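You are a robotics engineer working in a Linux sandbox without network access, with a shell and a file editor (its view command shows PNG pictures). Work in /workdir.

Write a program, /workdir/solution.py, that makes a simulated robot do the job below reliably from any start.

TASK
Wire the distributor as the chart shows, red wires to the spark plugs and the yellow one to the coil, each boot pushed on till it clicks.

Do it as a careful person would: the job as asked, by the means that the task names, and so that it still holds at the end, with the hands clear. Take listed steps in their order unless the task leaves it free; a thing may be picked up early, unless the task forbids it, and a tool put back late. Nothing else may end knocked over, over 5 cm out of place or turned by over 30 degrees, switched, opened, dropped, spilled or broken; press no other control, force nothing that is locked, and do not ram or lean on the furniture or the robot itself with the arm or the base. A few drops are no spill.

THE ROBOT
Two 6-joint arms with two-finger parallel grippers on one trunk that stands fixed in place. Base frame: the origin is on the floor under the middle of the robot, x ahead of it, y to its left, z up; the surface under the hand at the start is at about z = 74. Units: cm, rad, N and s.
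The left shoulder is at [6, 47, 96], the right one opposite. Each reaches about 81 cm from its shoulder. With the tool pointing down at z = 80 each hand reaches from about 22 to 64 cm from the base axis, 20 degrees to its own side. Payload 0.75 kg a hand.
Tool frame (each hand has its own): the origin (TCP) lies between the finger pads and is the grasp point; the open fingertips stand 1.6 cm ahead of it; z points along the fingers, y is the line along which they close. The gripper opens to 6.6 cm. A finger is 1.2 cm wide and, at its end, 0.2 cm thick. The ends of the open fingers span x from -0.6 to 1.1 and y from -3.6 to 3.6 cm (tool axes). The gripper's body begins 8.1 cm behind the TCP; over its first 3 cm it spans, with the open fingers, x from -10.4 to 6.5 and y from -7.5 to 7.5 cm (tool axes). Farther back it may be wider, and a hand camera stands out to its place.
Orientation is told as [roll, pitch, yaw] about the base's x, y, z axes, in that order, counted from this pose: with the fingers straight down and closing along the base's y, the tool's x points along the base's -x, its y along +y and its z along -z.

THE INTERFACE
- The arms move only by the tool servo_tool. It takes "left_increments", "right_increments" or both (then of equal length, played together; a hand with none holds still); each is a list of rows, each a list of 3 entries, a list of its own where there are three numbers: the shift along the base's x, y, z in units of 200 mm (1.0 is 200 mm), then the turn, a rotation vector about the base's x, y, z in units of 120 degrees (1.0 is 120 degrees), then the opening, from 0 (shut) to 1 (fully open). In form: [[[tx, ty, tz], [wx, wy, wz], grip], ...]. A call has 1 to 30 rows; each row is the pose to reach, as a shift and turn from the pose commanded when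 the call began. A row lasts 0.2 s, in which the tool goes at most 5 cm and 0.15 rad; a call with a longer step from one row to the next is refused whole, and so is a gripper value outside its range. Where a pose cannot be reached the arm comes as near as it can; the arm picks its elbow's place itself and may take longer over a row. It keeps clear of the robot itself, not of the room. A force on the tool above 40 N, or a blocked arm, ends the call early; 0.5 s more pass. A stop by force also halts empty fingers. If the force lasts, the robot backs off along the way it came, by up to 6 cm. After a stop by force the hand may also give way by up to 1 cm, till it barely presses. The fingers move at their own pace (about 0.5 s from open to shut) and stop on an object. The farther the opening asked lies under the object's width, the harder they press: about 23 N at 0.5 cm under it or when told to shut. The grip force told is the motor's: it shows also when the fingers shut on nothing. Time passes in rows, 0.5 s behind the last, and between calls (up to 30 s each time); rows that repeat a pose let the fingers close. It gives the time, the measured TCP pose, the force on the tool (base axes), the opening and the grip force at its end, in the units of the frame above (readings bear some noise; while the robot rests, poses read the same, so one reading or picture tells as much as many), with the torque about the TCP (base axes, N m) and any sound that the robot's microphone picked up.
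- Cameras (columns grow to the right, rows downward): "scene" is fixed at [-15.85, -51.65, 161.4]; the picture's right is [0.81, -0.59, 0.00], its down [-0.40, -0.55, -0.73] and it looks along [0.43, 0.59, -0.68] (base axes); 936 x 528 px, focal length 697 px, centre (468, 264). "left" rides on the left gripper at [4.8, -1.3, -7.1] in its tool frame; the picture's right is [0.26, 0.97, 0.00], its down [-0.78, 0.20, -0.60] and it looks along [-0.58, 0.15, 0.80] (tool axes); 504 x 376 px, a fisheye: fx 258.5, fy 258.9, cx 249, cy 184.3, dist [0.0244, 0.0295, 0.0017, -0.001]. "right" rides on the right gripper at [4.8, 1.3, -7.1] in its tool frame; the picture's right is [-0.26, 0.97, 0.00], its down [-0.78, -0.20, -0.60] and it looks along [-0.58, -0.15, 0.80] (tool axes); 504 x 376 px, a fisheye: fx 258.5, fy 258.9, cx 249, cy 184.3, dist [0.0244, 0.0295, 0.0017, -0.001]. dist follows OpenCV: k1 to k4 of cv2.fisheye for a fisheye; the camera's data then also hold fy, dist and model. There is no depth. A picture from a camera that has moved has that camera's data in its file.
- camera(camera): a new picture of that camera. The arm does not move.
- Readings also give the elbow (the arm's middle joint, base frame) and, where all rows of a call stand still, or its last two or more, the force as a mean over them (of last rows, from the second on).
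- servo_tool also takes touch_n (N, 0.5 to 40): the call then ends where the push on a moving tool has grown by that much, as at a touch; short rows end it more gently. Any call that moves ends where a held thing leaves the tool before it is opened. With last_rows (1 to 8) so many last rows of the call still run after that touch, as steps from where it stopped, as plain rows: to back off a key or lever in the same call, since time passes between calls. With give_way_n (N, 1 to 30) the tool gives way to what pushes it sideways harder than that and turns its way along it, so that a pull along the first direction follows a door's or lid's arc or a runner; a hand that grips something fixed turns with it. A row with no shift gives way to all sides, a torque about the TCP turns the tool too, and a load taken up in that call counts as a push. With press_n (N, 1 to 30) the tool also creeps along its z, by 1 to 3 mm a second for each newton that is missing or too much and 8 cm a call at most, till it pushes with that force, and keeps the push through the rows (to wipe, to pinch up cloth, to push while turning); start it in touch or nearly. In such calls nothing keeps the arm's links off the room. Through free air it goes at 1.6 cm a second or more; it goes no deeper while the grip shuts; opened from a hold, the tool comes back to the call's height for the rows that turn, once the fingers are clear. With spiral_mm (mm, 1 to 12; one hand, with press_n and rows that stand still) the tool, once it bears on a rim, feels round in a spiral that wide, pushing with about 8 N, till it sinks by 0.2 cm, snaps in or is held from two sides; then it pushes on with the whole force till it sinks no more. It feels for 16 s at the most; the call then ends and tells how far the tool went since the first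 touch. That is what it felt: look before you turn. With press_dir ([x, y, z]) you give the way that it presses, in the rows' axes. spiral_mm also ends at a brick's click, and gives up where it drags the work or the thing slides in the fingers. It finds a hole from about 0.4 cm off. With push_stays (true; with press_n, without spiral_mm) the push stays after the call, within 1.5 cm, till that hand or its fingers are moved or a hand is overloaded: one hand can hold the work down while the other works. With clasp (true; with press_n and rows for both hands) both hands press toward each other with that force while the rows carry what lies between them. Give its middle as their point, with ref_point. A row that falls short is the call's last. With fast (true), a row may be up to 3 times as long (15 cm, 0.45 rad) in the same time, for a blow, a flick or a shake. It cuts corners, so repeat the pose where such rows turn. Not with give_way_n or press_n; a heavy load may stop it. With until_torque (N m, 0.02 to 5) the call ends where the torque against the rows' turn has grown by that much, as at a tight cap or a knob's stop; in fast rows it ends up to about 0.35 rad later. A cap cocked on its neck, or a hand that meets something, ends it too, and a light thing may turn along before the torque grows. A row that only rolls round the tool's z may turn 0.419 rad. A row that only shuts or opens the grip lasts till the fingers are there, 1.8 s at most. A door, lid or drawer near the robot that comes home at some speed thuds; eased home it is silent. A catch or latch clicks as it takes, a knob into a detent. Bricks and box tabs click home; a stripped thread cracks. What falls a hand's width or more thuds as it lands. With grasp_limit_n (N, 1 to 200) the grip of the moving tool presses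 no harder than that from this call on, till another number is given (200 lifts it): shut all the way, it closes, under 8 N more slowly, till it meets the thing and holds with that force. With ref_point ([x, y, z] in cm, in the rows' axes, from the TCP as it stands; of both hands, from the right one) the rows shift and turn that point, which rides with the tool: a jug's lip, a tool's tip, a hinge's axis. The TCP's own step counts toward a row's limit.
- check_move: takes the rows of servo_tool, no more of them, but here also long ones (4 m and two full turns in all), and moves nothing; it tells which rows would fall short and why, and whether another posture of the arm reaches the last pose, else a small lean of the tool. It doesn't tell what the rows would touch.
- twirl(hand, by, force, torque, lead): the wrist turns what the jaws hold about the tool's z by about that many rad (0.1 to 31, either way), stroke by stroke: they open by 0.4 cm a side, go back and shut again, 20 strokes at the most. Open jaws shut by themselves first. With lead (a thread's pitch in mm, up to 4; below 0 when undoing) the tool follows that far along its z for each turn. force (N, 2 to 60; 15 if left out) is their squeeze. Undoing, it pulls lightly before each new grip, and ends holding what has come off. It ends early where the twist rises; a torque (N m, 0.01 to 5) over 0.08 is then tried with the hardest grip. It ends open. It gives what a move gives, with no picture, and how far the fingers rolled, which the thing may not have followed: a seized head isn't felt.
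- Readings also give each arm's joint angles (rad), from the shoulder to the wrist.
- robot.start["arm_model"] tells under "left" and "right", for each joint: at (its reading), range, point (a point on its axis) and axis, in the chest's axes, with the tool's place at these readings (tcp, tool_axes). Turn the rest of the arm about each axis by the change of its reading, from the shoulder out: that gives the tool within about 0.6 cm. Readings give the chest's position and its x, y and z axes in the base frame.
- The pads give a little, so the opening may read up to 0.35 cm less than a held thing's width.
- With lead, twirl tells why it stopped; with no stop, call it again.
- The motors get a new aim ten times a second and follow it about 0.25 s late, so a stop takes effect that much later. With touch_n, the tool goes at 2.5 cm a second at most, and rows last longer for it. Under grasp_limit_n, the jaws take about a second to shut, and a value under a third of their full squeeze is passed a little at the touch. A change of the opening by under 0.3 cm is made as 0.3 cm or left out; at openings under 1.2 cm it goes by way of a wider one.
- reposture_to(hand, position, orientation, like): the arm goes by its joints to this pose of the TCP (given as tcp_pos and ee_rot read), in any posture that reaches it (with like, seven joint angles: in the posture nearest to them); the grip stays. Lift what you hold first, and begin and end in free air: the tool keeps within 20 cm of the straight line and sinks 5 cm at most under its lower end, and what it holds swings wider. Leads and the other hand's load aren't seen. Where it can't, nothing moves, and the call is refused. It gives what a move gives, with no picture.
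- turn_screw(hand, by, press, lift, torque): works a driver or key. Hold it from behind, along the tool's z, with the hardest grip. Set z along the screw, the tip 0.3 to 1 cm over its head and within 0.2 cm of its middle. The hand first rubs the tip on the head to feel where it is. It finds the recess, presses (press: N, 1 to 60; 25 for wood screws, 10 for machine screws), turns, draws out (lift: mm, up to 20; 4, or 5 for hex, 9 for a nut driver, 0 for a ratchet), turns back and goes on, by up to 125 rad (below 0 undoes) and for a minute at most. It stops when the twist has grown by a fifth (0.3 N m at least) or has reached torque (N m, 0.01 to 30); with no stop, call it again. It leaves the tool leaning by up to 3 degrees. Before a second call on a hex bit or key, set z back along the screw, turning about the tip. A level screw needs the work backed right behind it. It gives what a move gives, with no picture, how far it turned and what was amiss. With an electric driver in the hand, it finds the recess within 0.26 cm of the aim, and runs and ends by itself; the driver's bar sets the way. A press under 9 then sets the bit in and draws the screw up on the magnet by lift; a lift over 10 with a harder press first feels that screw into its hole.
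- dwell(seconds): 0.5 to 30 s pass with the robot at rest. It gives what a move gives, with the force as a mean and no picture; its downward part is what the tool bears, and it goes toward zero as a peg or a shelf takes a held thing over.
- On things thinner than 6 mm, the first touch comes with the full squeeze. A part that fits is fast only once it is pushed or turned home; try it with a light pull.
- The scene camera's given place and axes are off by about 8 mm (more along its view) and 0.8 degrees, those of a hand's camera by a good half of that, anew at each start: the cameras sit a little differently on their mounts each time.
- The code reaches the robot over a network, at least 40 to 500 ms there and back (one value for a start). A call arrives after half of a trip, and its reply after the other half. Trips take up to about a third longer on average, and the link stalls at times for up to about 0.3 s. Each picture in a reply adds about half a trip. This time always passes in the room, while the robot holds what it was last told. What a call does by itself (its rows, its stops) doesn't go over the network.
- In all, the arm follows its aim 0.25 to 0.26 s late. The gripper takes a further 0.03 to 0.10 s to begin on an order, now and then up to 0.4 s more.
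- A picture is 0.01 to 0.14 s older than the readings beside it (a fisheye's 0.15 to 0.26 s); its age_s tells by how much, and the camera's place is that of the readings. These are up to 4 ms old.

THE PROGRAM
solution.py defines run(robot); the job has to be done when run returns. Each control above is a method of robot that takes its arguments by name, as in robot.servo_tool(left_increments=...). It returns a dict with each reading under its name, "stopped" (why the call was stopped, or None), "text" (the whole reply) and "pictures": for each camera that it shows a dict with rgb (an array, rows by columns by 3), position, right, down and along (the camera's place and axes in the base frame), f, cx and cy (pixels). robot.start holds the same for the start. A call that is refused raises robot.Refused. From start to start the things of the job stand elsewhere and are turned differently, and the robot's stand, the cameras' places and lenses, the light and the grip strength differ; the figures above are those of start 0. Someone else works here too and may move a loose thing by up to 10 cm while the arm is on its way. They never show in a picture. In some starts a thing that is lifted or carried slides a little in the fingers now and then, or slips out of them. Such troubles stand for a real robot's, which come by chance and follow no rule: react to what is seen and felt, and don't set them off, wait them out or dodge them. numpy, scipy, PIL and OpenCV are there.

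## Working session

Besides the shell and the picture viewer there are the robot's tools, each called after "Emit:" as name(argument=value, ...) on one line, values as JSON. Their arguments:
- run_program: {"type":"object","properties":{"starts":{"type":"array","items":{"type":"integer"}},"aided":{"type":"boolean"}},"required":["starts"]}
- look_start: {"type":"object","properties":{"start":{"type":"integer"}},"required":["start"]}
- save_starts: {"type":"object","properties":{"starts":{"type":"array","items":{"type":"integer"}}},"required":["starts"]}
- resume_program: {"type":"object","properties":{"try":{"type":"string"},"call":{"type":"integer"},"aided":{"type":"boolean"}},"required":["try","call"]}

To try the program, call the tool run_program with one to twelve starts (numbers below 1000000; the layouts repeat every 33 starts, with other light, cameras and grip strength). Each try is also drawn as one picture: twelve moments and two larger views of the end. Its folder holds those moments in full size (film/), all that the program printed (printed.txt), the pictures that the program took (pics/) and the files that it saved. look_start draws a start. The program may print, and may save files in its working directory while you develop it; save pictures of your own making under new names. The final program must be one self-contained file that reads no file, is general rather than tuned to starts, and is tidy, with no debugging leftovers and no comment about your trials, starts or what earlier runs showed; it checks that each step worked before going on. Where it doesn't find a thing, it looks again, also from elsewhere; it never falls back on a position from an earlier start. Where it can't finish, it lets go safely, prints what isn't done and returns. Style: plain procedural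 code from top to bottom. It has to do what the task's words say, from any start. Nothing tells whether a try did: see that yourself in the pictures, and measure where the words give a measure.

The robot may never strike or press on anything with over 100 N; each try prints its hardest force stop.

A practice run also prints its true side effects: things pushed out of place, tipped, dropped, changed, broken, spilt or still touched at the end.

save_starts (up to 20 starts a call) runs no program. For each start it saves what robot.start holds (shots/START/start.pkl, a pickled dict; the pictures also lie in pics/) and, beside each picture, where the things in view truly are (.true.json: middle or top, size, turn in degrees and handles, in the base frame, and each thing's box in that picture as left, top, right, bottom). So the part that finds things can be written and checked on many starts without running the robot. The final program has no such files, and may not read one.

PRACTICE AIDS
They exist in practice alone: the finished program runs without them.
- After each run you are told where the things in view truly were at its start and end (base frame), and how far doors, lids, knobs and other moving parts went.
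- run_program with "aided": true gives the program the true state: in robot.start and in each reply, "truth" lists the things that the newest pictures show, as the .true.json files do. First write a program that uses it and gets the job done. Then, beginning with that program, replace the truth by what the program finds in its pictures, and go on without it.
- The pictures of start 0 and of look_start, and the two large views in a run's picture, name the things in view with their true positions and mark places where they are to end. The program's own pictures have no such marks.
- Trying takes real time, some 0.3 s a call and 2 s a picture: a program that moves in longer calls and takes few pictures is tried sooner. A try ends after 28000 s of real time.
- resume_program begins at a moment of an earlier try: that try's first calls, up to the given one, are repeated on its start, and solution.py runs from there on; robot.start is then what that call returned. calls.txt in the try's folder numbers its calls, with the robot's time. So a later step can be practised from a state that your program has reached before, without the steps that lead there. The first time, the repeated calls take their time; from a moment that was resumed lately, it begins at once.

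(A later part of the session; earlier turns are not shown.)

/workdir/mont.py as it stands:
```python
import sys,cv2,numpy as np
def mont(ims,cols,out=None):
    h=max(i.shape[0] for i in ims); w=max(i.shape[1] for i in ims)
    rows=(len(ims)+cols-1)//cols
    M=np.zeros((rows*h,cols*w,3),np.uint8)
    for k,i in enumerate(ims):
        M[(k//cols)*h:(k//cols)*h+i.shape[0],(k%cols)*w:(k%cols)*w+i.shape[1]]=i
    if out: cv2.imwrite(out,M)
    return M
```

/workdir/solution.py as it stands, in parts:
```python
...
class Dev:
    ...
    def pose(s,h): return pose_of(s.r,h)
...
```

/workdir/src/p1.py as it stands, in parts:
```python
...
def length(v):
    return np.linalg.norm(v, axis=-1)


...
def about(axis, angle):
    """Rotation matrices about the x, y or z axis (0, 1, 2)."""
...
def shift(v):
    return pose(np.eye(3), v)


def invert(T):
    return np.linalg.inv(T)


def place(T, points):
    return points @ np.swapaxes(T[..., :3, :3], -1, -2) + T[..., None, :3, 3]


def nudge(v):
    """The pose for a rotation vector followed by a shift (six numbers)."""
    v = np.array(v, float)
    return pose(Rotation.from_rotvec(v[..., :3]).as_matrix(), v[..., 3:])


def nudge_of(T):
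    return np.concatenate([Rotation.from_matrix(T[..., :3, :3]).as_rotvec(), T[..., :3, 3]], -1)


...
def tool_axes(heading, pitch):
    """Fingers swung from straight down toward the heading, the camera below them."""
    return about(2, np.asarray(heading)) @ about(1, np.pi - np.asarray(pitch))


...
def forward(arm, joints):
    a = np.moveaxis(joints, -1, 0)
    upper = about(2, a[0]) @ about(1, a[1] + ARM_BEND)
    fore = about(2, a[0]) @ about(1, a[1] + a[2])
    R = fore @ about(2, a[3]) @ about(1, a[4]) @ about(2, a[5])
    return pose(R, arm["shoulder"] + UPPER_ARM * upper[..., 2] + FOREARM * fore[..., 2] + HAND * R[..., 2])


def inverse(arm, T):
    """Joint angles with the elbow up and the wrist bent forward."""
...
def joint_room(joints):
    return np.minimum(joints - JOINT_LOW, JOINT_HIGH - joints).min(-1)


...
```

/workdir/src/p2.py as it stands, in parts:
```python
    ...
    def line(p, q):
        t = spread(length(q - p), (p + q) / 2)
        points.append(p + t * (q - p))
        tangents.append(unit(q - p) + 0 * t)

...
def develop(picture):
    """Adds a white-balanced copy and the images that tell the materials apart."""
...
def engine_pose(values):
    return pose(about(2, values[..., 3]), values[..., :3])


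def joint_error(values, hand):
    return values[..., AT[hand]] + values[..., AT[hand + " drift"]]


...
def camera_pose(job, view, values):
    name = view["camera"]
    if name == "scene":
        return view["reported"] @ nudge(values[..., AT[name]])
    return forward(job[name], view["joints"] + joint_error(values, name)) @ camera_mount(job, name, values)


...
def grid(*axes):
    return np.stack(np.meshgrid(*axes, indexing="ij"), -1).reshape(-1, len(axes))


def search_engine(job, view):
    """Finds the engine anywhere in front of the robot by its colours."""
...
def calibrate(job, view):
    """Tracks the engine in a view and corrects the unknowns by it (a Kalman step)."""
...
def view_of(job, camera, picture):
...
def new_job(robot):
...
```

View /workdir/v/a.png

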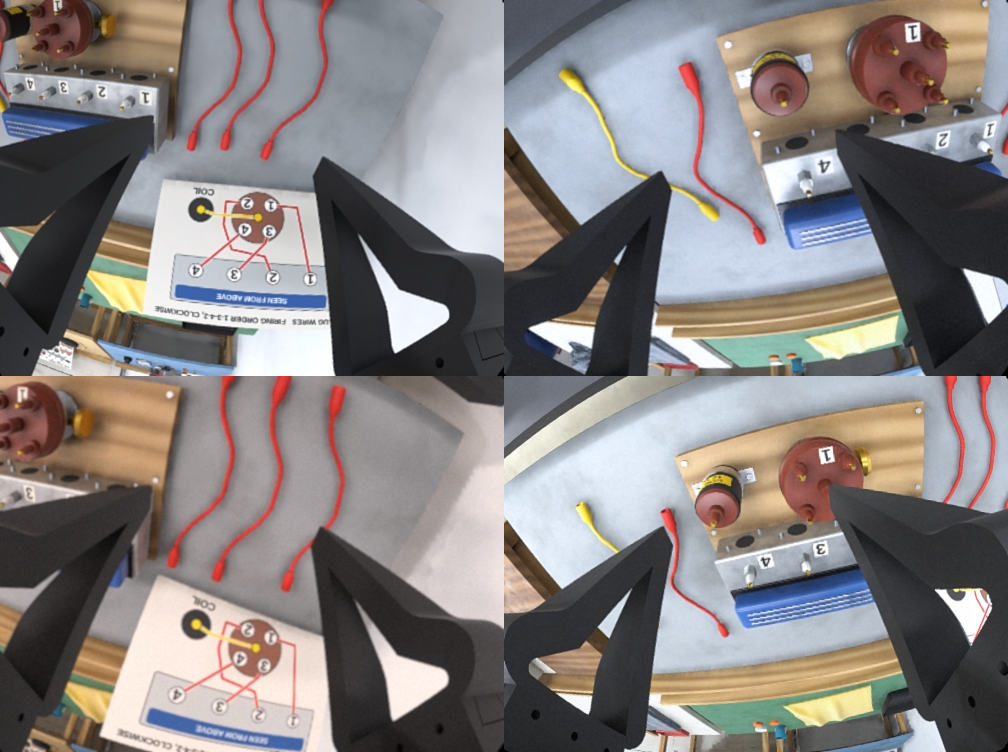

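```bash
cd /workdir && cat > src/p3.py <<'EOF'


# ----------------------------------------------------------------- clearance

# Upright prisms: middle x and y, half sizes, rounding, height over the table.
FIXTURES = [(7.6, 0, 13.75, 17.9, 0, 1.95), (14.6, 0, 6.25, 16.6, 0, 7.85), (17.65, 0, 2.5, 15.7, 0.4, 11.9),
            (17.7, 8, 0, 0, 1.6, 12.65), (0, 0, 0, 0, 5, 10.05), (0, 6, 1.5, 0.8, 0.2, 6.8),
            (-0.5, -12.5, 0, 0, 2.75, 10.35)]
CHART = (40, 32, 13, 32, 0, 29)
ROBOT_STAND = (-20, 0, 37.5, 80, 0, 9.5)
FULL_WIDTH = 6.6


def prism_distance(points, prisms):
    prisms = np.array(prisms, np.float32)
    x, y, z = np.moveaxis(points.astype(np.float32), -1, 0)[..., None]
    dx, dy = np.abs(x - prisms[:, 0]) - prisms[:, 2], np.abs(y - prisms[:, 1]) - prisms[:, 3]
    side = np.hypot(np.maximum(dx, 0), np.maximum(dy, 0)) + np.minimum(np.maximum(dx, dy), 0) - prisms[:, 4]
    top = z - prisms[:, 5]
    return (np.hypot(np.maximum(side, 0), np.maximum(top, 0)) + np.minimum(np.maximum(side, top), 0)).min(-1)


def hand_balls(hand, width, held=None):
    """Balls (x, y, z, radius) that cover the gripper and the boot that it holds."""
    balls = [(x, y, -9.8, 2.8) for x in (-1.7, 1.7) for y in (-6, -2, 2, 6)]
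    balls += [(5.5, -1.5 * SIDE[hand], -8.1, 2.2), (-8.2, 0, -12.4, 4), (-3, 0, -14, 5), (0, 0, -20, 5.5)]
    for z in (1.4, 0.5, -0.8, -2.4, -4.2, -6.2):
        half = np.interp(-z, [-1.6, 1, 4, 7], [0.6, 1.3, 2.05, 2.8])
        radius = np.interp(-z, [-1.6, 1, 4, 7], [0.15, 0.5, 1.05, 1.7])
        balls += [(0.2 + x * (half - radius), y * (width / 2 + radius), z, radius) for x in (-1, 1) for y in (-1, 1)]
    if held is not None:
        balls += [(*(held @ [0, 0, z, 1])[:3], 0.9) for z in (0.6, 2, 3.4)]
    return np.array(balls)


def clearance(job, poses, balls, without=None):
    """The gap between the hand at each pose and the nearest fixed thing or seated boot."""
    prisms = FIXTURES + [CHART]
    for name, (x, y, z) in POSTS.items():
        if name in job["seated"] and name != without:
            prisms += [(x, y, 0, 0, 0.9, z + 3.3), (x, y, 0, 0, 0.45, z + 6)]
        elif name != without:
            prisms += [(x, y, 0, 0, 0.87, z), (x, y, 0, 0, 0.45, z + 2)]
    to_engine, flat, gaps = invert(engine_pose(job["values"])), poses.reshape(-1, 4, 4), []
    for first in range(0, len(flat), 200):
        points = place(flat[first:first + 200], balls[:, :3])
        local = place(to_engine, points)
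        gap = np.minimum(prism_distance(local, prisms), prism_distance(points - TABLE * UP, [ROBOT_STAND]))
        gaps.append((np.minimum(gap, local[..., 2]) - balls[:, 3]).min(-1))
    return np.concatenate(gaps).reshape(poses.shape[:-2])


# -------------------------------------------------------------------- motion

def tool_pose(job, hand, joints=None):
    """Where the tool truly is at these joint readings."""
    arm = job[hand]
    return forward(arm, (arm["joints"] if joints is None else joints) + joint_error(job["values"], hand))


def joints_for(job, hand, T):
    return inverse(job[hand], T) - joint_error(job["values"], hand)


def take_readings(job, reply):
    for hand in HANDS:
        arm = job[hand]
        R = Rotation.from_euler("xyz", reply[hand + "_ee_rot"]).as_matrix() * [-1, 1, -1]
        arm["joints"] = inverse(arm, pose(R, reply[hand + "_tcp_pos"]))
        arm["width"], arm["force"] = reply[hand + "_width"], np.array(reply[hand + "_contact_force"])


def slack(arm, joints):
    """Where friction and weight leave each joint against its command, going forward and going back."""
    out = length((forward(arm, joints) @ [0, 0, -HAND / 2, 1] - [*arm["shoulder"], 0])[:2])
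    return 1e-3 * np.array([[-3, 0.25 * out - 7, -3, -4, -4, -4], [4, 0.9 * out, 13, 4, 4, 4]])


def command(job, hand, aims, grip=None, **options):
    """Sends commanded joint angles as rows; returns the reply."""
    arm = job[hand]
    arm["grip"] = arm["grip"] if grip is None else grip
    origin, poses = forward(arm, arm["joints"] - arm["lag"]), forward(arm, np.array(aims))
    turns = Rotation.from_matrix(poses[:, :3, :3] @ origin[:3, :3].T).as_rotvec() / np.radians(120)
    rows = [[list(step), list(turn), arm["grip"]]
            for step, turn in zip(((poses[:, :3, 3] - origin[:3, 3]) / 20).tolist(), turns.tolist())]
    reply = job["robot"].servo_tool(**{hand + "_increments": rows}, **options)
    take_readings(job, reply)
    arm["lag"] = slack(arm, arm["joints"]).mean(0) if reply["stopped"] else arm["joints"] - aims[-1]
    note("  cmd", hand, len(rows), "t", reply["t"], "F", arm["force"], "w", arm["width"], reply["stopped"], "snap" * ("snap" in reply["text"]))  # dev
    return reply


def follow(job, hand, knots, grip=None, pace=1.0, **options):
    """Moves through free air along straight lines in joint space, making up for friction.

    Returns whether it came to the end.
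    """
    arm = job[hand]
    knots = np.vstack([arm["joints"], knots])
    fine = np.linspace(0, len(knots) - 1, 20 * len(knots))
    path = np.transpose([np.interp(fine, np.arange(len(knots)), joint) for joint in knots.T])
    poses = forward(arm, path)
    steps = nudge_of(invert(poses[:-1]) @ poses[1:])
    rows = np.r_[0, np.cumsum(np.maximum(length(steps[:, :3]) / 0.115, length(steps[:, 3:]) / 3.2))] / pace
    eased = np.r_[0, 0.5, np.arange(1.3, rows[-1] - 1, 1), rows[-1] - 0.9, rows[-1] - 0.3, rows[-1]]
    eased = np.linspace(0, rows[-1], 2 + int(1.6 * rows[-1])) if rows[-1] < 3 else eased
    path = np.transpose([np.interp(eased, rows, joint) for joint in path.T])
    aims, lag = [], arm["lag"]
    for before, joints in zip(path, path[1:]):
        ahead, back = slack(arm, joints)
        lag = np.clip(lag - 8 * (joints - before), ahead, back)
        aims.append(joints - lag)
    aims.append(aims[-1])
    for first in range(0, len(aims), 30):
        if command(job, hand, aims[first:first + 30], grip, **options)["stopped"]:
            return False
    note("   miss mrad", 1e3 * (arm["joints"] - knots[-1]), "moved", 1e3 * (knots[-1] - knots[-2]))  # dev
    arm["lag"] = np.clip(arm["lag"], ahead, back)
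    return True


def slide(job, hand, goal, grip=None, pace=1.0, **options):
    """Moves the tool to a pose along a straight line."""
    here = tool_pose(job, hand)
    step = nudge_of(invert(here) @ goal)
    parts = np.linspace(0, 1, 2 + int(length(step[3:]) / 1.5))[1:, None]
    return follow(job, hand, joints_for(job, hand, here @ nudge(parts * step)), grip, pace, **options)


def route(job, hand, goal, held=None, tether=None):
    """Joint angles to pass on a clear way to a pose: straight, or up and over."""
    arm = job[hand]
    here, lifts = tool_pose(job, hand), grid([0, 5, 10, 17], [0, 4, 9, 16], [0, 1])
    ends = np.stack([shift(lifts[:, :1] * UP) @ here, shift(lifts[:, 1:2] * UP) @ goal], 1)
    knots = joints_for(job, hand, ends)
    middle = tool_pose(job, hand, knots.mean(1))
    middle[:, :3, 3] += lifts[:, 2:] * (ends[:, :, :3, 3].mean(1) + 3 * UP - middle[:, :3, 3])
    middle = np.where(lifts[:, 2:] > 0, joints_for(job, hand, middle), knots.mean(1))
    knots = np.stack([arm["joints"] + 0 * middle, knots[:, 0], middle, knots[:, 1],
                      joints_for(job, hand, goal) + 0 * middle], 1)
    parts = np.linspace(0, 1, 8)[1:, None]
    paths = (knots[:, :-1, None] + parts * np.diff(knots, axis=1)[:, :, None]).reshape(len(knots), -1, 6)
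    poses, balls = tool_pose(job, hand, paths), hand_balls(hand, max(arm["width"], 2), held)
    wanted = 4.0
    for end in (here, goal):
        apart = length(place(poses, balls[:, :3]) - place(end, balls[:, :3])).min(-1)
        wanted = np.minimum(wanted, clearance(job, end, balls) + 0.4 * apart)
    lack = np.maximum(wanted - clearance(job, poses, balls), 0)
    cost = length(np.diff(poses[..., :3, 3], axis=1)).sum(1) + 8 * length(np.diff(knots, axis=1)).sum(1)
    cost += 20 * lack.max(1) + 3 * (lack ** 2).sum(1) + 300 * np.maximum(-joint_room(paths[:, 7:]).min(1), 0)
    if tether is not None:
        taut = length((poses @ held @ [0, 0, BOOT_LENGTH + 2, 1])[..., :3] - tether).max(1)
        cost += 10 * np.maximum(taut - 20, 0) ** 1.5
    note("  route", lifts[cost.argmin()], "lack %.1f" % lack[cost.argmin()].max())  # dev
    return knots[cost.argmin(), 1:]


def travel(job, hand, goal, grip=None):
    return follow(job, hand, route(job, hand, goal), grip)


def look(job, camera):
    """A new view, with the camera's pose as the calibration has it."""
    view = view_of(job, camera, job["robot"].camera(camera=camera)["pictures"][camera])
    view["tracked"] = calibrate(job, view)
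    view["pose"] = camera_pose(job, view, job["values"])
    record(job, view)  # dev
    return view


GAZE = 0.35


def gazing(job, hand, target, distance, heading, pitch, spin=0.0):
    """Tool poses from which the camera sees a target ahead of the fingertips."""
    R = tool_axes(heading, pitch) @ about(2, np.asarray(spin)) @ about(1, np.asarray(GAZE))
    eye = target - np.asarray(distance)[..., None] * tool_axes(heading, pitch)[..., 2]
    return pose(R, eye - R @ job[hand]["mount"][:3, 3])
EOF
cat > build.py <<'EOF'
import sys,glob,re
# build.py dev [extra files] | final
mode=sys.argv[1]
src=''.join(open(f).read() for f in sorted(glob.glob('/workdir/src/p[0-9].py')))
if mode=='final':
    src=''.join(l for l in src.splitlines(True) if not l.rstrip().endswith('# dev'))
else:
    src+='\n'+open('/workdir/dev/hooks.py').read()+''.join(open(f).read() for f in sys.argv[2:])
open('/workdir/solution.py','w').write(src); compile(src,'solution.py','exec')
EOF
cat > dev/hooks.py <<'EOF'
import pickle,time
np.set_printoptions(precision=2,suppress=True,linewidth=190)
LOG=[]; TRUTH=[None]
def note(*a): print(*a)
def record(job,view):
    LOG.append({k:x for k,x in view.items() if k not in('smooth','look','red','yellow','rgb')}|{'png':cv2.imencode('.png',view['rgb'])[1],'truth':TRUTH[0],'values':job['values'].copy(),'doubt':job['doubt'].astype(np.float32),'seated':dict(job['seated']),'width':{h:job[h]['width'] for h in HANDS},'call':CALLS[0],'mount':{h:job[h]['mount'] for h in HANDS},'shoulder':{h:job[h]['shoulder'] for h in HANDS}})
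CALLS=[0]
class Spy:
    def __init__(s,rb): s.rb=rb; s.start=rb.start; s.Refused=rb.Refused; TRUTH[0]=rb.start.get('truth')
    def __getattr__(s,n):
        def f(**k):
            r=getattr(s.rb,n)(**k); CALLS[0]+=1
            if 'truth' in r: TRUTH[0]=r['truth']
            if r.get('stopped') or 'heard' in r.get('text','') or 'reach' in r.get('text',''): print('   TEXT',CALLS[0],' | '.join(l for l in r['text'].splitlines() if not l.startswith(('left_','right_','chest','t:'))))
            return r
        return f
def wrapped(fn):
    def run(robot):
        t=time.process_time()
        try: fn(Spy(robot))
        finally:
            pickle.dump(LOG,open('log.pkl','wb')); print('cpu',time.process_time()-t,'calls',CALLS[0])
    return run
if 'run' in globals(): run=wrapped(run)
EOF
cat > dev/lib.py <<'EOF'
import sys,os,glob,pickle,json,time,types
import numpy as np
np.set_printoptions(precision=2,suppress=True,linewidth=190)
sys.path.insert(0,'/workdir')
from mont import mont
QUIET=[False]
def note(*a):
    if not QUIET[0]: print(*a)
def record(*a): pass
for f in sorted(glob.glob('/workdir/src/p[0-9].py')): exec(compile(open(f).read(),f,'exec'))
def loadlog(run): return pickle.load(open(glob.glob(f'/workdir/runs/{run}*/log.pkl')[0],'rb'))
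def runs(run): return sorted(glob.glob(f'/workdir/runs/{run}*/log.pkl'),key=lambda f:int(f.split('start')[-1].split('/')[0].split('_')[0]))
def load(f): return pickle.load(open(f,'rb'))
def V(e): return develop(e|{'rgb':cv2.imdecode(e['png'],1)})
def jobof(e):
    job={'values':e['values'].copy(),'doubt':e['doubt'].astype(float),'seated':e['seated'],'cables':{}}
    for h in HANDS: job[h]={'shoulder':e['shoulder'][h],'mount':e['mount'][h],'width':e['width'][h],'joints':e.get('joints'),'seen at':e.get('joints')}
    return job
def startof(s): return pickle.load(open(f'/workdir/shots/{s}/start.pkl','rb'))
def fake(s): return new_job(types.SimpleNamespace(start=startof(s)))
def dots(view,uv,s=2,col=(0,255,0),crop=None,g=.8,im=None):
    if im is None: im=np.uint8(255*(cv2.resize(view['rgb'][:,:,::-1],None,fx=s,fy=s,interpolation=cv2.INTER_CUBIC)/255.)**g)
    for u in uv:
        if np.abs(u).max()<5000: cv2.circle(im,(int(((u[0]+.5)*s-.5)*16),int(((u[1]+.5)*s-.5)*16)),14,col,-1,cv2.LINE_AA,4)
    return im[max(0,crop[1])*s:crop[3]*s,max(0,crop[0])*s:crop[2]*s] if crop else im
def trueboots(truth):
    T=truth['things'] if isinstance(truth,dict) else truth
    return [t for t in T if 'boot' in t['name']]
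EOF
cd dev && cat > t11.py <<'EOF'
from lib import *
# start poses + greedy calibration views
L=pickle.load(open('lay.pkl','rb'))
for s in range(0,33,2):
    st=startof(s); print(s,L[s][0],st['left_tcp_pos'],st['left_ee_rot'],st['right_tcp_pos'],st['right_ee_rot'],st['chest position'])
EOF
python t11.py
```

```text
0 [30.4 14.  -0. ] [36.9, 41.14, 104.01] [0.002, 0.011, 0.0] [39.59, -47.11, 103.66] [-0.002, 0.009, 0.0] [-0.02, -0.0, 96.02]
2 [35.8  10.8   0.03] [35.42, 34.61, 103.35] [0.004, 0.009, -0.002] [35.0, -5.01, 100.74] [-0.012, 0.007, 0.004] [-0.0, -0.01, 96.01]
4 [41. 10. -0.] [41.75, 38.62, 107.78] [0.006, 0.012, 0.0] [34.84, -6.23, 100.78] [-0.011, 0.007, 0.002] [-0.01, -0.01, 96.0]
6 [37. 10. -0.] [37.54, 40.69, 107.49] [0.004, 0.011, -0.002] [29.04, 0.68, 104.46] [-0.012, 0.005, 0.002] [-0.0, 0.0, 96.0]
8 [42.4 11.4 -0. ] [37.68, 38.06, 108.89] [0.003, 0.011, 0.0] [35.39, -0.7, 100.66] [-0.014, 0.009, 0.002] [-0.0, -0.01, 96.01]
10 [37.6  12.   -0.03] [34.98, 34.29, 109.84] [0.005, 0.009, 0.0] [35.02, -4.9, 100.7] [-0.012, 0.007, 0.002] [0.0, -0.01, 95.98]
12 [37.    4.    0.03] [34.71, 32.75, 103.18] [0.003, 0.007, 0.0] [28.95, -2.06, 103.68] [-0.012, 0.007, 0.002] [-0.01, -0.02, 96.0]
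14 [36.4 17.4 -0. ] [28.25, 38.4, 109.96] [0.003, 0.005, 0.0] [28.89, 2.27, 100.73] [-0.012, 0.005, 0.001] [0.01, 0.01, 96.03]
16 [42.4  4.  -0. ] [39.54, 28.44, 107.76] [0.005, 0.009, 0.0] [35.24, -3.16, 100.68] [-0.012, 0.007, 0.002] [-0.0, 0.01, 95.99]
18 [31.6 10.6 -0. ] [42.27, 41.71, 107.4] [0.002, 0.012, 0.0] [28.94, 1.47, 100.67] [-0.014, 0.007, 0.002] [-0.02, -0.0, 95.99]
20 [35.6 11.2 -0. ] [41.88, 42.26, 108.3] [0.0, 0.011, 0.0] [28.84, -2.68, 103.83] [-0.012, 0.007, 0.002] [0.01, 0.01, 96.01]
22 [40.4  6.6 -0. ] [32.4, 26.54, 108.4] [0.003, 0.007, 0.0] [34.97, -5.37, 100.69] [-0.012, 0.009, 0.002] [-0.0, -0.0, 96.02]
24 [29.6 10.  -0. ] [30.31, 37.5, 103.54] [0.002, 0.009, 0.0] [35.41, -0.66, 100.64] [-0.014, 0.009, 0.0] [-0.01, -0.03, 95.99]
26 [31.6  10.   -0.03] [31.3, 34.64, 104.89] [0.002, 0.009, 0.0] [28.85, 2.6, 100.63] [-0.014, 0.007, 0.002] [0.0, -0.0, 96.0]
28 [32.4 -0.6 -0. ] [31.17, 16.92, 104.92] [0.009, 0.005, 0.0] [28.33, -6.03, 106.65] [-0.012, 0.007, 0.002] [0.0, 0.0, 96.01]
30 [37.6 10.  -0. ] [35.09, 33.83, 108.99] [0.005, 0.007, 0.0] [28.86, -2.79, 104.54] [-0.014, 0.007, 0.002] [0.01, 0.01, 96.0]
32 [34.4  1.4 -0. ] [36.0, 21.29, 104.43] [0.007, 0.009, -0.002] [34.36, -8.43, 100.75] [-0.012, 0.009, 0.0] [0.0, -0.0, 95.99]
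```

```bash
cd /workdir/dev && cat > t12.py <<'EOF'
from lib import *
L=pickle.load(open('lay.pkl','rb'))
C=grid(np.radians(np.arange(-150,151,15)),np.radians([0,15,30,45,58]),np.radians(np.arange(-120,121,30)))
def setup(s):
    job=fake(0); e=L[s][0]; job['values'][:4]=e[0],e[1],74,e[2]; job['doubt'][:4,:4]=np.diag([1,1,.01,.0004]); return job
def views(job,h,C): return gazing(job,h,place(engine_pose(job['values']),np.array([[5,0,8.]]))[0],26,*C.T)
def upd(job,h,P,a):
    keep=np.ones(46); keep[AT[h+' drift']]=0; P=P*np.outer(keep,keep)+np.diag((1-keep**2)*DOUBT**2)
    tr=job['values']+np.vstack([0*DOUBT,1e-4*np.eye(46)]); po=invert(engine_pose(tr))@camera_pose(job,{'camera':h,'joints':a},tr)
    J=nudge_of(invert(po[0])@po[1:]).T/1e-4; R=np.diag([.002]*3+[.05]*3)**2
    return P-P@J.T@np.linalg.solve(J@P@J.T+R,J@P)
for h in HANDS:
    ok=np.ones(len(C),bool)
    for s in range(33):
        job=setup(s); T=views(job,h,C); a=joints_for(job,h,T)
        ok&=(joint_room(a)>.1)&(clearance(job,T,hand_balls(h,6.6))>3.5)&(a[:,4]>.4)&(SIDE[h]*T[:,1,3]>-12)
    print(h,ok.sum()); job=setup(6); A=joints_for(job,h,views(job,h,C[ok])); P=job['doubt']
    sd=lambda P:np.sqrt(np.diag(P))
    cost=lambda P:np.sum(np.diag(P)[AT[h+' camera']]*[100,100,100,1,1,1])+.3*np.sum(np.diag(P)[AT[h]]*[900,900,900,300,300,100])
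    ch=[]
    for k in range(5): i=np.argmin([cost(upd(job,h,P,a)) for a in A]); ch.append(i); P=upd(job,h,P,A[i])
    for rep in range(1):
      for k in range(5):
        P=job['doubt']
        for j in ch[:k]+ch[k+1:]: P=upd(job,h,P,A[j])
        ch[k]=np.argmin([cost(upd(job,h,P,a)) for a in A]); P=upd(job,h,P,A[ch[k]])
    for i in ch: print(np.degrees(C[ok][i]),A[i],tool_pose(job,h,A[i])[:3,3])
    print(sd(P)[AT[h+' camera']],sd(P)[AT[h]]*57)
EOF
python t12.py
```

```text
left 150
[-90.  58.  90.] [-0.25  0.09  2.35 -1.69  0.77 -2.19] [40.   24.25 92.4 ]
[  30.   45. -120.] [-1.42  0.53  1.57  1.06  1.3   1.93] [29.39  3.99 92.95]
[  0.  58. -30.] [-1.29  0.09  2.12  0.97  0.76 -2.4 ] [27.66 12.11 92.26]
[-90.  45. -60.] [-0.3   0.44  1.48 -0.66  1.41  0.52] [44.37 22.51 94.37]
[-45.  58.  90.] [-1.2  -0.02  2.51  1.82  0.72 -0.61] [30.51 18.66 92.4 ]
[0.   0.01 0.01 0.07 0.05 0.07] [0.67 0.18 0.19 0.13 0.12 0.51]
right 52
[  90.   58. -120.] [0.72 0.41 2.03 2.26 0.66 1.47] [39.49 -4.98 91.34]
[  45.   45. -120.] [ 1.34  0.45  1.65 -1.27  0.77 -0.55] [31.39  2.94 94.47]
[ 120.   45. -120.] [0.59 0.67 1.26 1.1  1.03 2.29] [46.07 -2.08 94.47]
[15. 58. 30.] [ 1.32  0.47  1.54 -0.78  0.74  1.98] [28.75  4.21 92.43]
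[90. 58. 60.] [ 0.56  0.72  1.2   0.93  1.23 -0.46] [44.51 -4.96 91.37]
[0.   0.01 0.01 0.07 0.05 0.08] [0.6  0.21 0.25 0.14 0.13 0.51]
```

```bash
cd /workdir && cat > dev/e8.py <<'EOF'
SURVEY=[(-15,58,-30),(-90,58,90),(-45,45,120),(-90,45,-60),(-120,45,120)]
def park(job,hand):
    return follow(job,hand,inverse(job[hand],pose(tool_axes(0,0.2),[33,47*SIDE[hand],108])),1.0)
def main(robot):
    job=new_job(robot); take_readings(job,robot.start)
    for h in ('right','left'):
        job[h]['lag']=slack(job[h],job[h]['joints']).mean(0); park(job,h)
    v=view_of(job,'scene',robot.camera(camera='scene')['pictures']['scene']); search_engine(job,v); v['tracked']=calibrate(job,v); v['pose']=camera_pose(job,v,job['values']); record(job,v)
    print(job['values'][:4])
    for h in HANDS:
        for a in np.radians(SURVEY)*[SIDE[h],1,SIDE[h]]:
            T=gazing(job,h,(engine_pose(job['values'])@[5,0,8,1])[:3],26,*a)
            if joint_room(joints_for(job,h,T))<0 or clearance(job,T,hand_balls(h,6.6))<2.5: print('skip',a); continue
            travel(job,h,T); look(job,h)
        for x,y,d in((-4,33,34),(12,33,34),(-4,27,24)):
            T=gazing(job,h,(engine_pose(job['values'])@[x,y*SIDE[h],0,1])[:3],d,0,.1); travel(job,h,T); look(job,h)
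        park(job,h)
    look(job,'scene')
    for k in AT: print(k,job['values'][AT[k]]*(1 if k=='engine' else [57.3]*6 if 'cam' not in k and k!='scene' else [57.3]*3+[1]*3),np.sqrt(np.diag(job['doubt']))[AT[k]])
run=wrapped(main)
EOF
python build.py dev dev/e8.py
```

```text
(no output)
```

Emit:
run_program(starts=[1,2,3,4,5,11,12,13,14,23,28,32], aided=true)

```text
start 1: the program ran to its end; ended at 117 s after 42 calls; force stops 0; side effects: none; picture: runs/012_start1/film.png
truly, at the start (base frame, cm): red plug wire middle [43.1, 22.1, 74.4]; red boot middle [28.0, 22.3, 74.9], turned -100.0 degrees; red boot middle [57.4, 17.2, 74.9], turned -100.0 degrees; red plug wire middle [40.1, 29.0, 74.4]; red boot middle [25.2, 27.2, 74.9], turned -92.0 degrees; red boot middle [54.9, 26.0, 74.9], turned -92.0 degrees; red plug wire middle [41.1, 40.1, 74.4]; red boot middle [26.1, 39.6, 74.9], turned -97.0 degrees; red boot middle [55.6, 35.8, 74.9], turned -97.0 degrees; red plug wire middle [48.3, -24.8, 74.4]; red boot middle [33.2, -25.4, 74.9], turned -79.0 degrees; red boot middle [62.4, -19.4, 74.9], turned -78.0 degrees; yellow coil wire middle [43.0, -35.6, 74.4]; yellow boot middle [28.0, -37.9, 74.9], turned -72.0 degrees; yellow boot middle [56.4, -28.7, 74.9], turned -72.0 degrees
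truly, at the end (base frame, cm): red plug wire middle [43.1, 22.1, 74.4]; red boot middle [28.0, 22.3, 74.9], turned -100.0 degrees; red boot middle [57.4, 17.2, 74.9], turned -100.0 degrees; red plug wire middle [40.1, 29.0, 74.4]; red boot middle [25.2, 27.2, 74.9], turned -92.0 degrees; red boot middle [54.9, 26.0, 74.9], turned -92.0 degrees; red plug wire middle [41.1, 40.1, 74.4]; red boot middle [26.1, 39.6, 74.9], turned -97.0 degrees; red boot middle [55.6, 35.8, 74.9], turned -97.0 degrees; red plug wire middle [48.3, -24.8, 74.4]; red boot middle [33.2, -25.4, 74.9], turned -79.0 degrees; red boot middle [62.4, -19.4, 74.9], turned -78.0 degrees; yellow coil wire middle [43.0, -35.6, 74.4]; yellow boot middle [28.0, -37.9, 74.9], turned -72.0 degrees; yellow boot middle [56.4, -28.7, 74.9], turned -72.0 degrees
iss mrad [-12.15   5.02  -3.29  19.01 -13.69 -23.61] moved [0. 0. 0. 0. 0. 0.]
track right blur 19.3 [645] [906] chi2 3.6
  route [0 4 1] lack 0.0
  cmd right 30 t 73.8 F [ 9.5  7.2 -3.2] w 6.6 None 
  cmd right 4 t 75.3 F [-0.4  2.9  5.3] w 6.6 None 
   miss mrad [  8.32   0.89   3.13  20.72  -9.59 -19.19] moved [   0.    113.38   44.61  277.68   70.06 -311.51]
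track right blur 14.5 [606] [827] chi2 2.0
  route [0 4 1] lack 0.0
  cmd right 30 t 82.5 F [10.8 11.5  1.7] w 6.6 None 
  cmd right 28 t 88.8 F [-0.4  0.7  5.5] w 6.6 None 
   miss mrad [ 4.12  5.09 -1.59 -1.    9.1   6.23] moved [   0.     81.35   52.38 -118.65  -32.33  175.78]
track right blur 6.8 [673] [836] chi2 1.4
  route [0 0 1] lack 0.0
  cmd right 27 t 95.4 F [2.  2.1 5.5] w 6.6 None 
   miss mrad [  6.59  -0.21   8.71  -0.34 -13.45   8.55] moved [0. 0. 0. 0. 0. 0.]
track right blur 3.6 [629] [924] chi2 1.5
  route [0 0 0] lack 0.0
  cmd right 27 t 101.9 F [13.5  5.9 -3.6] w 6.6 None 
   miss mrad [-1.89  2.19  2.73 -8.22  0.37  1.4 ] moved [0. 0. 0. 0. 0. 0.]
track right blur 2.8 [386] [712] chi2 0.7
  route [0 0 0] lack 0.0
  cmd right 23 t 107.7 F [10.4  5.2  0.6] w 6.6 None 
   miss mrad [ 0.07  5.09  0.31 -4.46  0.7  15.4 ] moved [0. 0. 0. 0. 0. 0.]
track right blur 2.5 [97] [356] chi2 0.2
  route [0 0 0] lack 0.0
  cmd right 8 t 110.4 F [-15.   -4.4  -5. ] w 6.6 None 
   miss mrad [-0.94 -4.76  4.76 -5.84 -6.56 -5.96] moved [0. 0. 0. 0. 0. 0.]
track right blur 2.2 [140] [227] chi2 0.3
  route [0 0 0] lack 0.0
  cmd right 9 t 113.3 F [11.   6.9 -0.8] w 6.6 None 
   miss mrad [ -2.36   7.16  -2.9    3.84   8.03 -11.14] moved [0. 0. 0. 0. 0. 0.]
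track right blur 2.7 [115] [383] chi2 0.4
  cmd right 12 t 116.8 F [ 4.1  0.7 -2.2] w 6.6 None 
   miss mrad [ 5.32 -3.92 -2.14 -0.68  2.06  3.34] moved [-608.9  -491.09 -147.01 -138.28  207.79 -562.14]
track scene blur 1.1 [617] [718] chi2 0.1
engine [31.2   0.29 73.97  0.01] [0.06 0.08 0.05 0.  ]
scene [ 0.14  0.34 -0.39  0.62 -0.95 -0.09] [0.   0.   0.   0.3  0.32 0.14]
left [-0.54  0.35 -0.03  2.38  1.33  1.75] [0.   0.   0.   0.   0.   0.01]
left drift [ 0.01  0.07  0.03 -0.02 -0.   -0.02] [0. 0. 0. 0. 0. 0.]
left camera [-0.9   0.17  0.2   0.34 -0.11  0.98] [0.   0.01 0.01 0.07 0.05 0.07]
right [ 0.16 -0.09  0.29  1.08 -0.81 -1.75] [0.   0.   0.   0.   0.   0.01]
right drift [ 0.02  0.05  0.02  0.04 -0.04 -0.05] [0. 0. 0. 0. 0. 0.]
right camera [-0.46  0.03 -0.03 -0.32  0.2  -0.81] [0.   0.01 0.01 0.07 0.04 0.06]
cpu 3.160490968 calls 42

start 2: the program ran to its end; ended at 119 s after 42 calls; force stops 0; side effects: none; picture: runs/012_start2/film.png
truly, at the start (base frame, cm): red plug wire middle [40.3, 31.5, 74.4]; red boot middle [25.7, 27.6, 74.9], turned -84.0 degrees; red boot middle [55.4, 30.9, 74.9], turned -83.0 degrees; red plug wire middle [41.1, 38.5, 74.4]; red boot middle [27.1, 32.7, 74.9], turned -77.0 degrees; red boot middle [56.1, 39.5, 74.9], turned -77.0 degrees; red plug wire middle [42.7, 45.5, 74.4]; red boot middle [28.0, 42.4, 74.9], turned -87.0 degrees; red boot middle [57.8, 43.8, 74.9], turned -87.0 degrees; red plug wire middle [48.6, -12.5, 74.4]; red boot middle [33.5, -11.3, 74.9], turned -85.0 degrees; red boot middle [63.2, -8.7, 74.9], turned -85.0 degrees; yellow coil wire middle [40.6, -23.2, 74.4]; yellow boot middle [26.7, -17.2, 74.9], turned -104.0 degrees; yellow boot middle [55.6, -24.4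, 74.9], turned -104.0 degrees; wiring chart middle [74.0, 40.3, 87.3], turned -84.0 degrees
truly, at the end (base frame, cm): red plug wire middle [40.3, 31.5, 74.4]; red boot middle [25.7, 27.6, 74.9], turned -84.0 degrees; red boot middle [55.4, 30.9, 74.9], turned -83.0 degrees; red plug wire middle [41.1, 38.5, 74.4]; red boot middle [27.1, 32.7, 74.9], turned -77.0 degrees; red boot middle [56.1, 39.5, 74.9], turned -77.0 degrees; red plug wire middle [42.7, 45.5, 74.4]; red boot middle [28.0, 42.4, 74.9], turned -87.0 degrees; red boot middle [57.8, 43.8, 74.9], turned -87.0 degrees; red plug wire middle [48.6, -12.5, 74.4]; red boot middle [33.5, -11.3, 74.9], turned -85.0 degrees; red boot middle [63.2, -8.7, 74.9], turned -85.0 degrees; yellow coil wire middle [40.6, -23.2, 74.4]; yellow boot middle [26.7, -17.2, 74.9], turned -104.0 degrees; yellow boot middle [55.6, -24.4, 74.9], turned -104.0 degrees
1.95   2.96  16.74  -8.9  -18.45] moved [0. 0. 0. 0. 0. 0.]
track right blur 20.4 [644] [913] chi2 5.7
  route [0 4 1] lack 0.0
  cmd right 30 t 73.8 F [10.  11.3 -4.2] w 6.59 None 
  cmd right 5 t 75.5 F [-0.2  3.4  5.2] w 6.59 None 
   miss mrad [  7.18   2.11  -4.88   3.94 -11.03  -6.44] moved [   0.     84.26   37.61  310.62   42.11 -330.85]
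track right blur 14.1 [572] [787] chi2 0.3
  route [0 4 1] lack 0.0
  cmd right 30 t 82.9 F [5.3 5.6 4.7] w 6.59 None 
  cmd right 29 t 89.5 F [-0.2  4.3  4.5] w 6.59 None 
   miss mrad [ -0.77   2.49  -9.54  15.24  -0.62 -15.07] moved [   0.     61.4    50.03 -101.69  -38.17  145.92]
track right blur 7.1 [645] [814] chi2 2.0
  route [0 0 1] lack 0.0
  cmd right 26 t 96.0 F [9.9 5.9 4.7] w 6.59 None 
   miss mrad [-1.72 12.84 -8.02 -3.71 -9.12 -3.16] moved [0. 0. 0. 0. 0. 0.]
track right blur 3.8 [620] [915] chi2 3.0
  route [0 0 0] lack 0.0
  cmd right 27 t 102.8 F [11.8  6.  -3.5] w 6.59 None 
   miss mrad [-1.67  1.71  9.96  1.3  -9.39 -4.26] moved [0. 0. 0. 0. 0. 0.]
track right blur 3.1 [437] [750] chi2 2.0
  route [0 0 0] lack 0.0
  cmd right 23 t 108.7 F [13.6  9.1  0.9] w 6.59 None 
   miss mrad [ -1.3    5.71   9.44   1.38 -11.64  -1.7 ] moved [0. 0. 0. 0. 0. 0.]
track right blur 2.6 [86] [360] chi2 0.3
  route [0 0 0] lack 0.0
  cmd right 8 t 111.5 F [-23.1 -10.   -7.9] w 6.59 None 
   miss mrad [ -6.99 -18.41  34.39  -0.43  -6.68  -8.27] moved [0. 0. 0. 0. 0. 0.]
track right blur 2.3 [126] [215] chi2 0.7
  route [0 0 0] lack 0.0
  cmd right 9 t 114.5 F [14.4 11.7 -1.9] w 6.59 None 
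   miss mrad [ -6.15  10.1  -12.9    4.04   8.13  -5.17] moved [0. 0. 0. 0. 0. 0.]
track right blur 2.9 [176] [391] chi2 0.3
  cmd right 14 t 118.5 F [11.3  0.9  5.3] w 6.59 None 
   miss mrad [ 2.17  0.65 -0.03  1.58 -1.62  1.9 ] moved [-712.72 -787.01  291.4  -195.24   80.56 -710.88]
track scene blur 1.0 [579] [839] chi2 0.0
engine [36.4   9.67 74.05  0.  ] [0.06 0.09 0.06 0.  ]
scene [-0.4   0.15  0.06  0.61 -0.03 -0.91] [0.   0.   0.   0.19 0.18 0.14]
left [ 1.59 -0.41  0.33 -5.15 -0.11  0.52] [0.   0.   0.   0.   0.   0.01]
left drift [-0.01  0.04  0.02 -0.06  0.03  0.05] [0. 0. 0. 0. 0. 0.]
left camera [ 0.4  -0.03 -0.    0.04  0.03  0.56] [0.   0.01 0.01 0.07 0.05 0.06]
right [ 0.43 -0.59  0.95 -1.06 -1.58 -2.84] [0.   0.   0.   0.   0.   0.01]
right drift [-0.    0.06  0.01 -0.01 -0.07 -0.03] [0. 0. 0. 0. 0. 0.]
right camera [-0.56  0.37  0.1  -0.32  0.22  0.25] [0.   0.01 0.01 0.07 0.05 0.07]
cpu 3.392677719 calls 42

start 3: the program ran to its end; ended at 120 s after 42 calls; force stops 0; side effects: none; picture: runs/012_start3/film.png
truly, at the start (base frame, cm): red plug wire middle [37.9, 40.7, 74.4]; red boot middle [22.9, 39.8, 74.9], turned -96.0 degrees; red boot middle [52.5, 36.8, 74.9], turned -96.0 degrees; red plug wire middle [36.0, 46.1, 74.4]; red boot middle [21.1, 44.0, 74.9], turned -91.0 degrees; red boot middle [50.9, 43.4, 74.9], turned -91.0 degrees; red plug wire middle [36.5, 55.3, 74.4]; red boot middle [21.4, 54.1, 74.9], turned -95.0 degrees; red boot middle [51.1, 51.7, 74.9], turned -95.0 degrees; red plug wire middle [44.2, -9.9, 74.4]; red boot middle [29.3, -7.8, 74.9], turned -89.0 degrees; red boot middle [59.1, -7.1, 74.9], turned -89.0 degrees; yellow coil wire middle [37.7, -21.4, 74.4]; yellow boot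 middle [22.9, -24.4, 74.9], turned -69.0 degrees; yellow boot middle [50.8, -13.9, 74.9], turned -69.0 degrees
truly, at the end (base frame, cm): red plug wire middle [37.9, 40.7, 74.4]; red boot middle [22.9, 39.8, 74.9], turned -96.0 degrees; red boot middle [52.5, 36.8, 74.9], turned -96.0 degrees; red plug wire middle [36.0, 46.1, 74.4]; red boot middle [21.1, 44.0, 74.9], turned -91.0 degrees; red boot middle [50.9, 43.4, 74.9], turned -91.0 degrees; red plug wire middle [36.5, 55.3, 74.4]; red boot middle [21.4, 54.1, 74.9], turned -95.0 degrees; red boot middle [51.1, 51.7, 74.9], turned -95.0 degrees; red plug wire middle [44.2, -9.9, 74.4]; red boot middle [29.3, -7.8, 74.9], turned -89.0 degrees; red boot middle [59.1, -7.1, 74.9], turned -89.0 degrees; yellow coil wire middle [37.7, -21.4, 74.4]; yellow boot middle [22.9, -24.4, 74.9], turned -69.0 degrees; yellow boot middle [50.8, -13.9, 74.9], turned -69.0 degrees; booster middle [30.5, -77.5, 75.8], turned -20.0 degrees
lack 0.0
  cmd right 22 t 66.8 F [ -1.9 -11.9   1.6] w 6.6 None 
   miss mrad [ -6.55  10.47 -11.54  21.84  -1.69 -20.2 ] moved [0. 0. 0. 0. 0. 0.]
track right blur 21.0 [702] [958] chi2 1.3
  route [0 0 1] lack 0.1
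  cmd right 30 t 74.2 F [ 7.9 11.5 -4.9] w 6.6 None 
  cmd right 3 t 75.5 F [ 7.1 10.3 -6.3] w 6.6 None 
   miss mrad [  0.29   4.13 -12.13 -36.44 -14.87  37.82] moved [0. 0. 0. 0. 0. 0.]
track right blur 14.3 [603] [796] chi2 1.0
  route [5 0 1] lack 0.0
  cmd right 30 t 82.9 F [ -8.5 -15.9  -4.8] w 6.6 None 
  cmd right 29 t 89.5 F [0.5 2.9 3.7] w 6.6 None 
   miss mrad [ 4.21 11.01 -7.27  3.91 12.41  5.72] moved [0. 0. 0. 0. 0. 0.]
track right blur 7.1 [659] [816] chi2 2.6
  route [0 0 1] lack 0.0
  cmd right 26 t 96.0 F [5.2 5.6 3.9] w 6.6 None 
   miss mrad [ -2.85   3.81  18.29   6.32  -8.49 -14.11] moved [0. 0. 0. 0. 0. 0.]
track right blur 3.8 [678] [978] chi2 1.1
  route [0 0 0] lack 0.0
  cmd right 27 t 102.8 F [13.5 12.6 -3.2] w 6.6 None 
   miss mrad [ 2.77 -1.43  7.94 -5.45 -9.31  4.45] moved [0. 0. 0. 0. 0. 0.]
track right blur 3.0 [443] [757] chi2 0.9
  route [0 0 0] lack 0.0
  cmd right 23 t 108.7 F [10.4  9.8  0.5] w 6.6 None 
   miss mrad [-0.84  3.08  5.74  0.91 -4.14  3.84] moved [0. 0. 0. 0. 0. 0.]
track right blur 2.6 [99] [359] chi2 0.3
  route [0 0 0] lack 0.0
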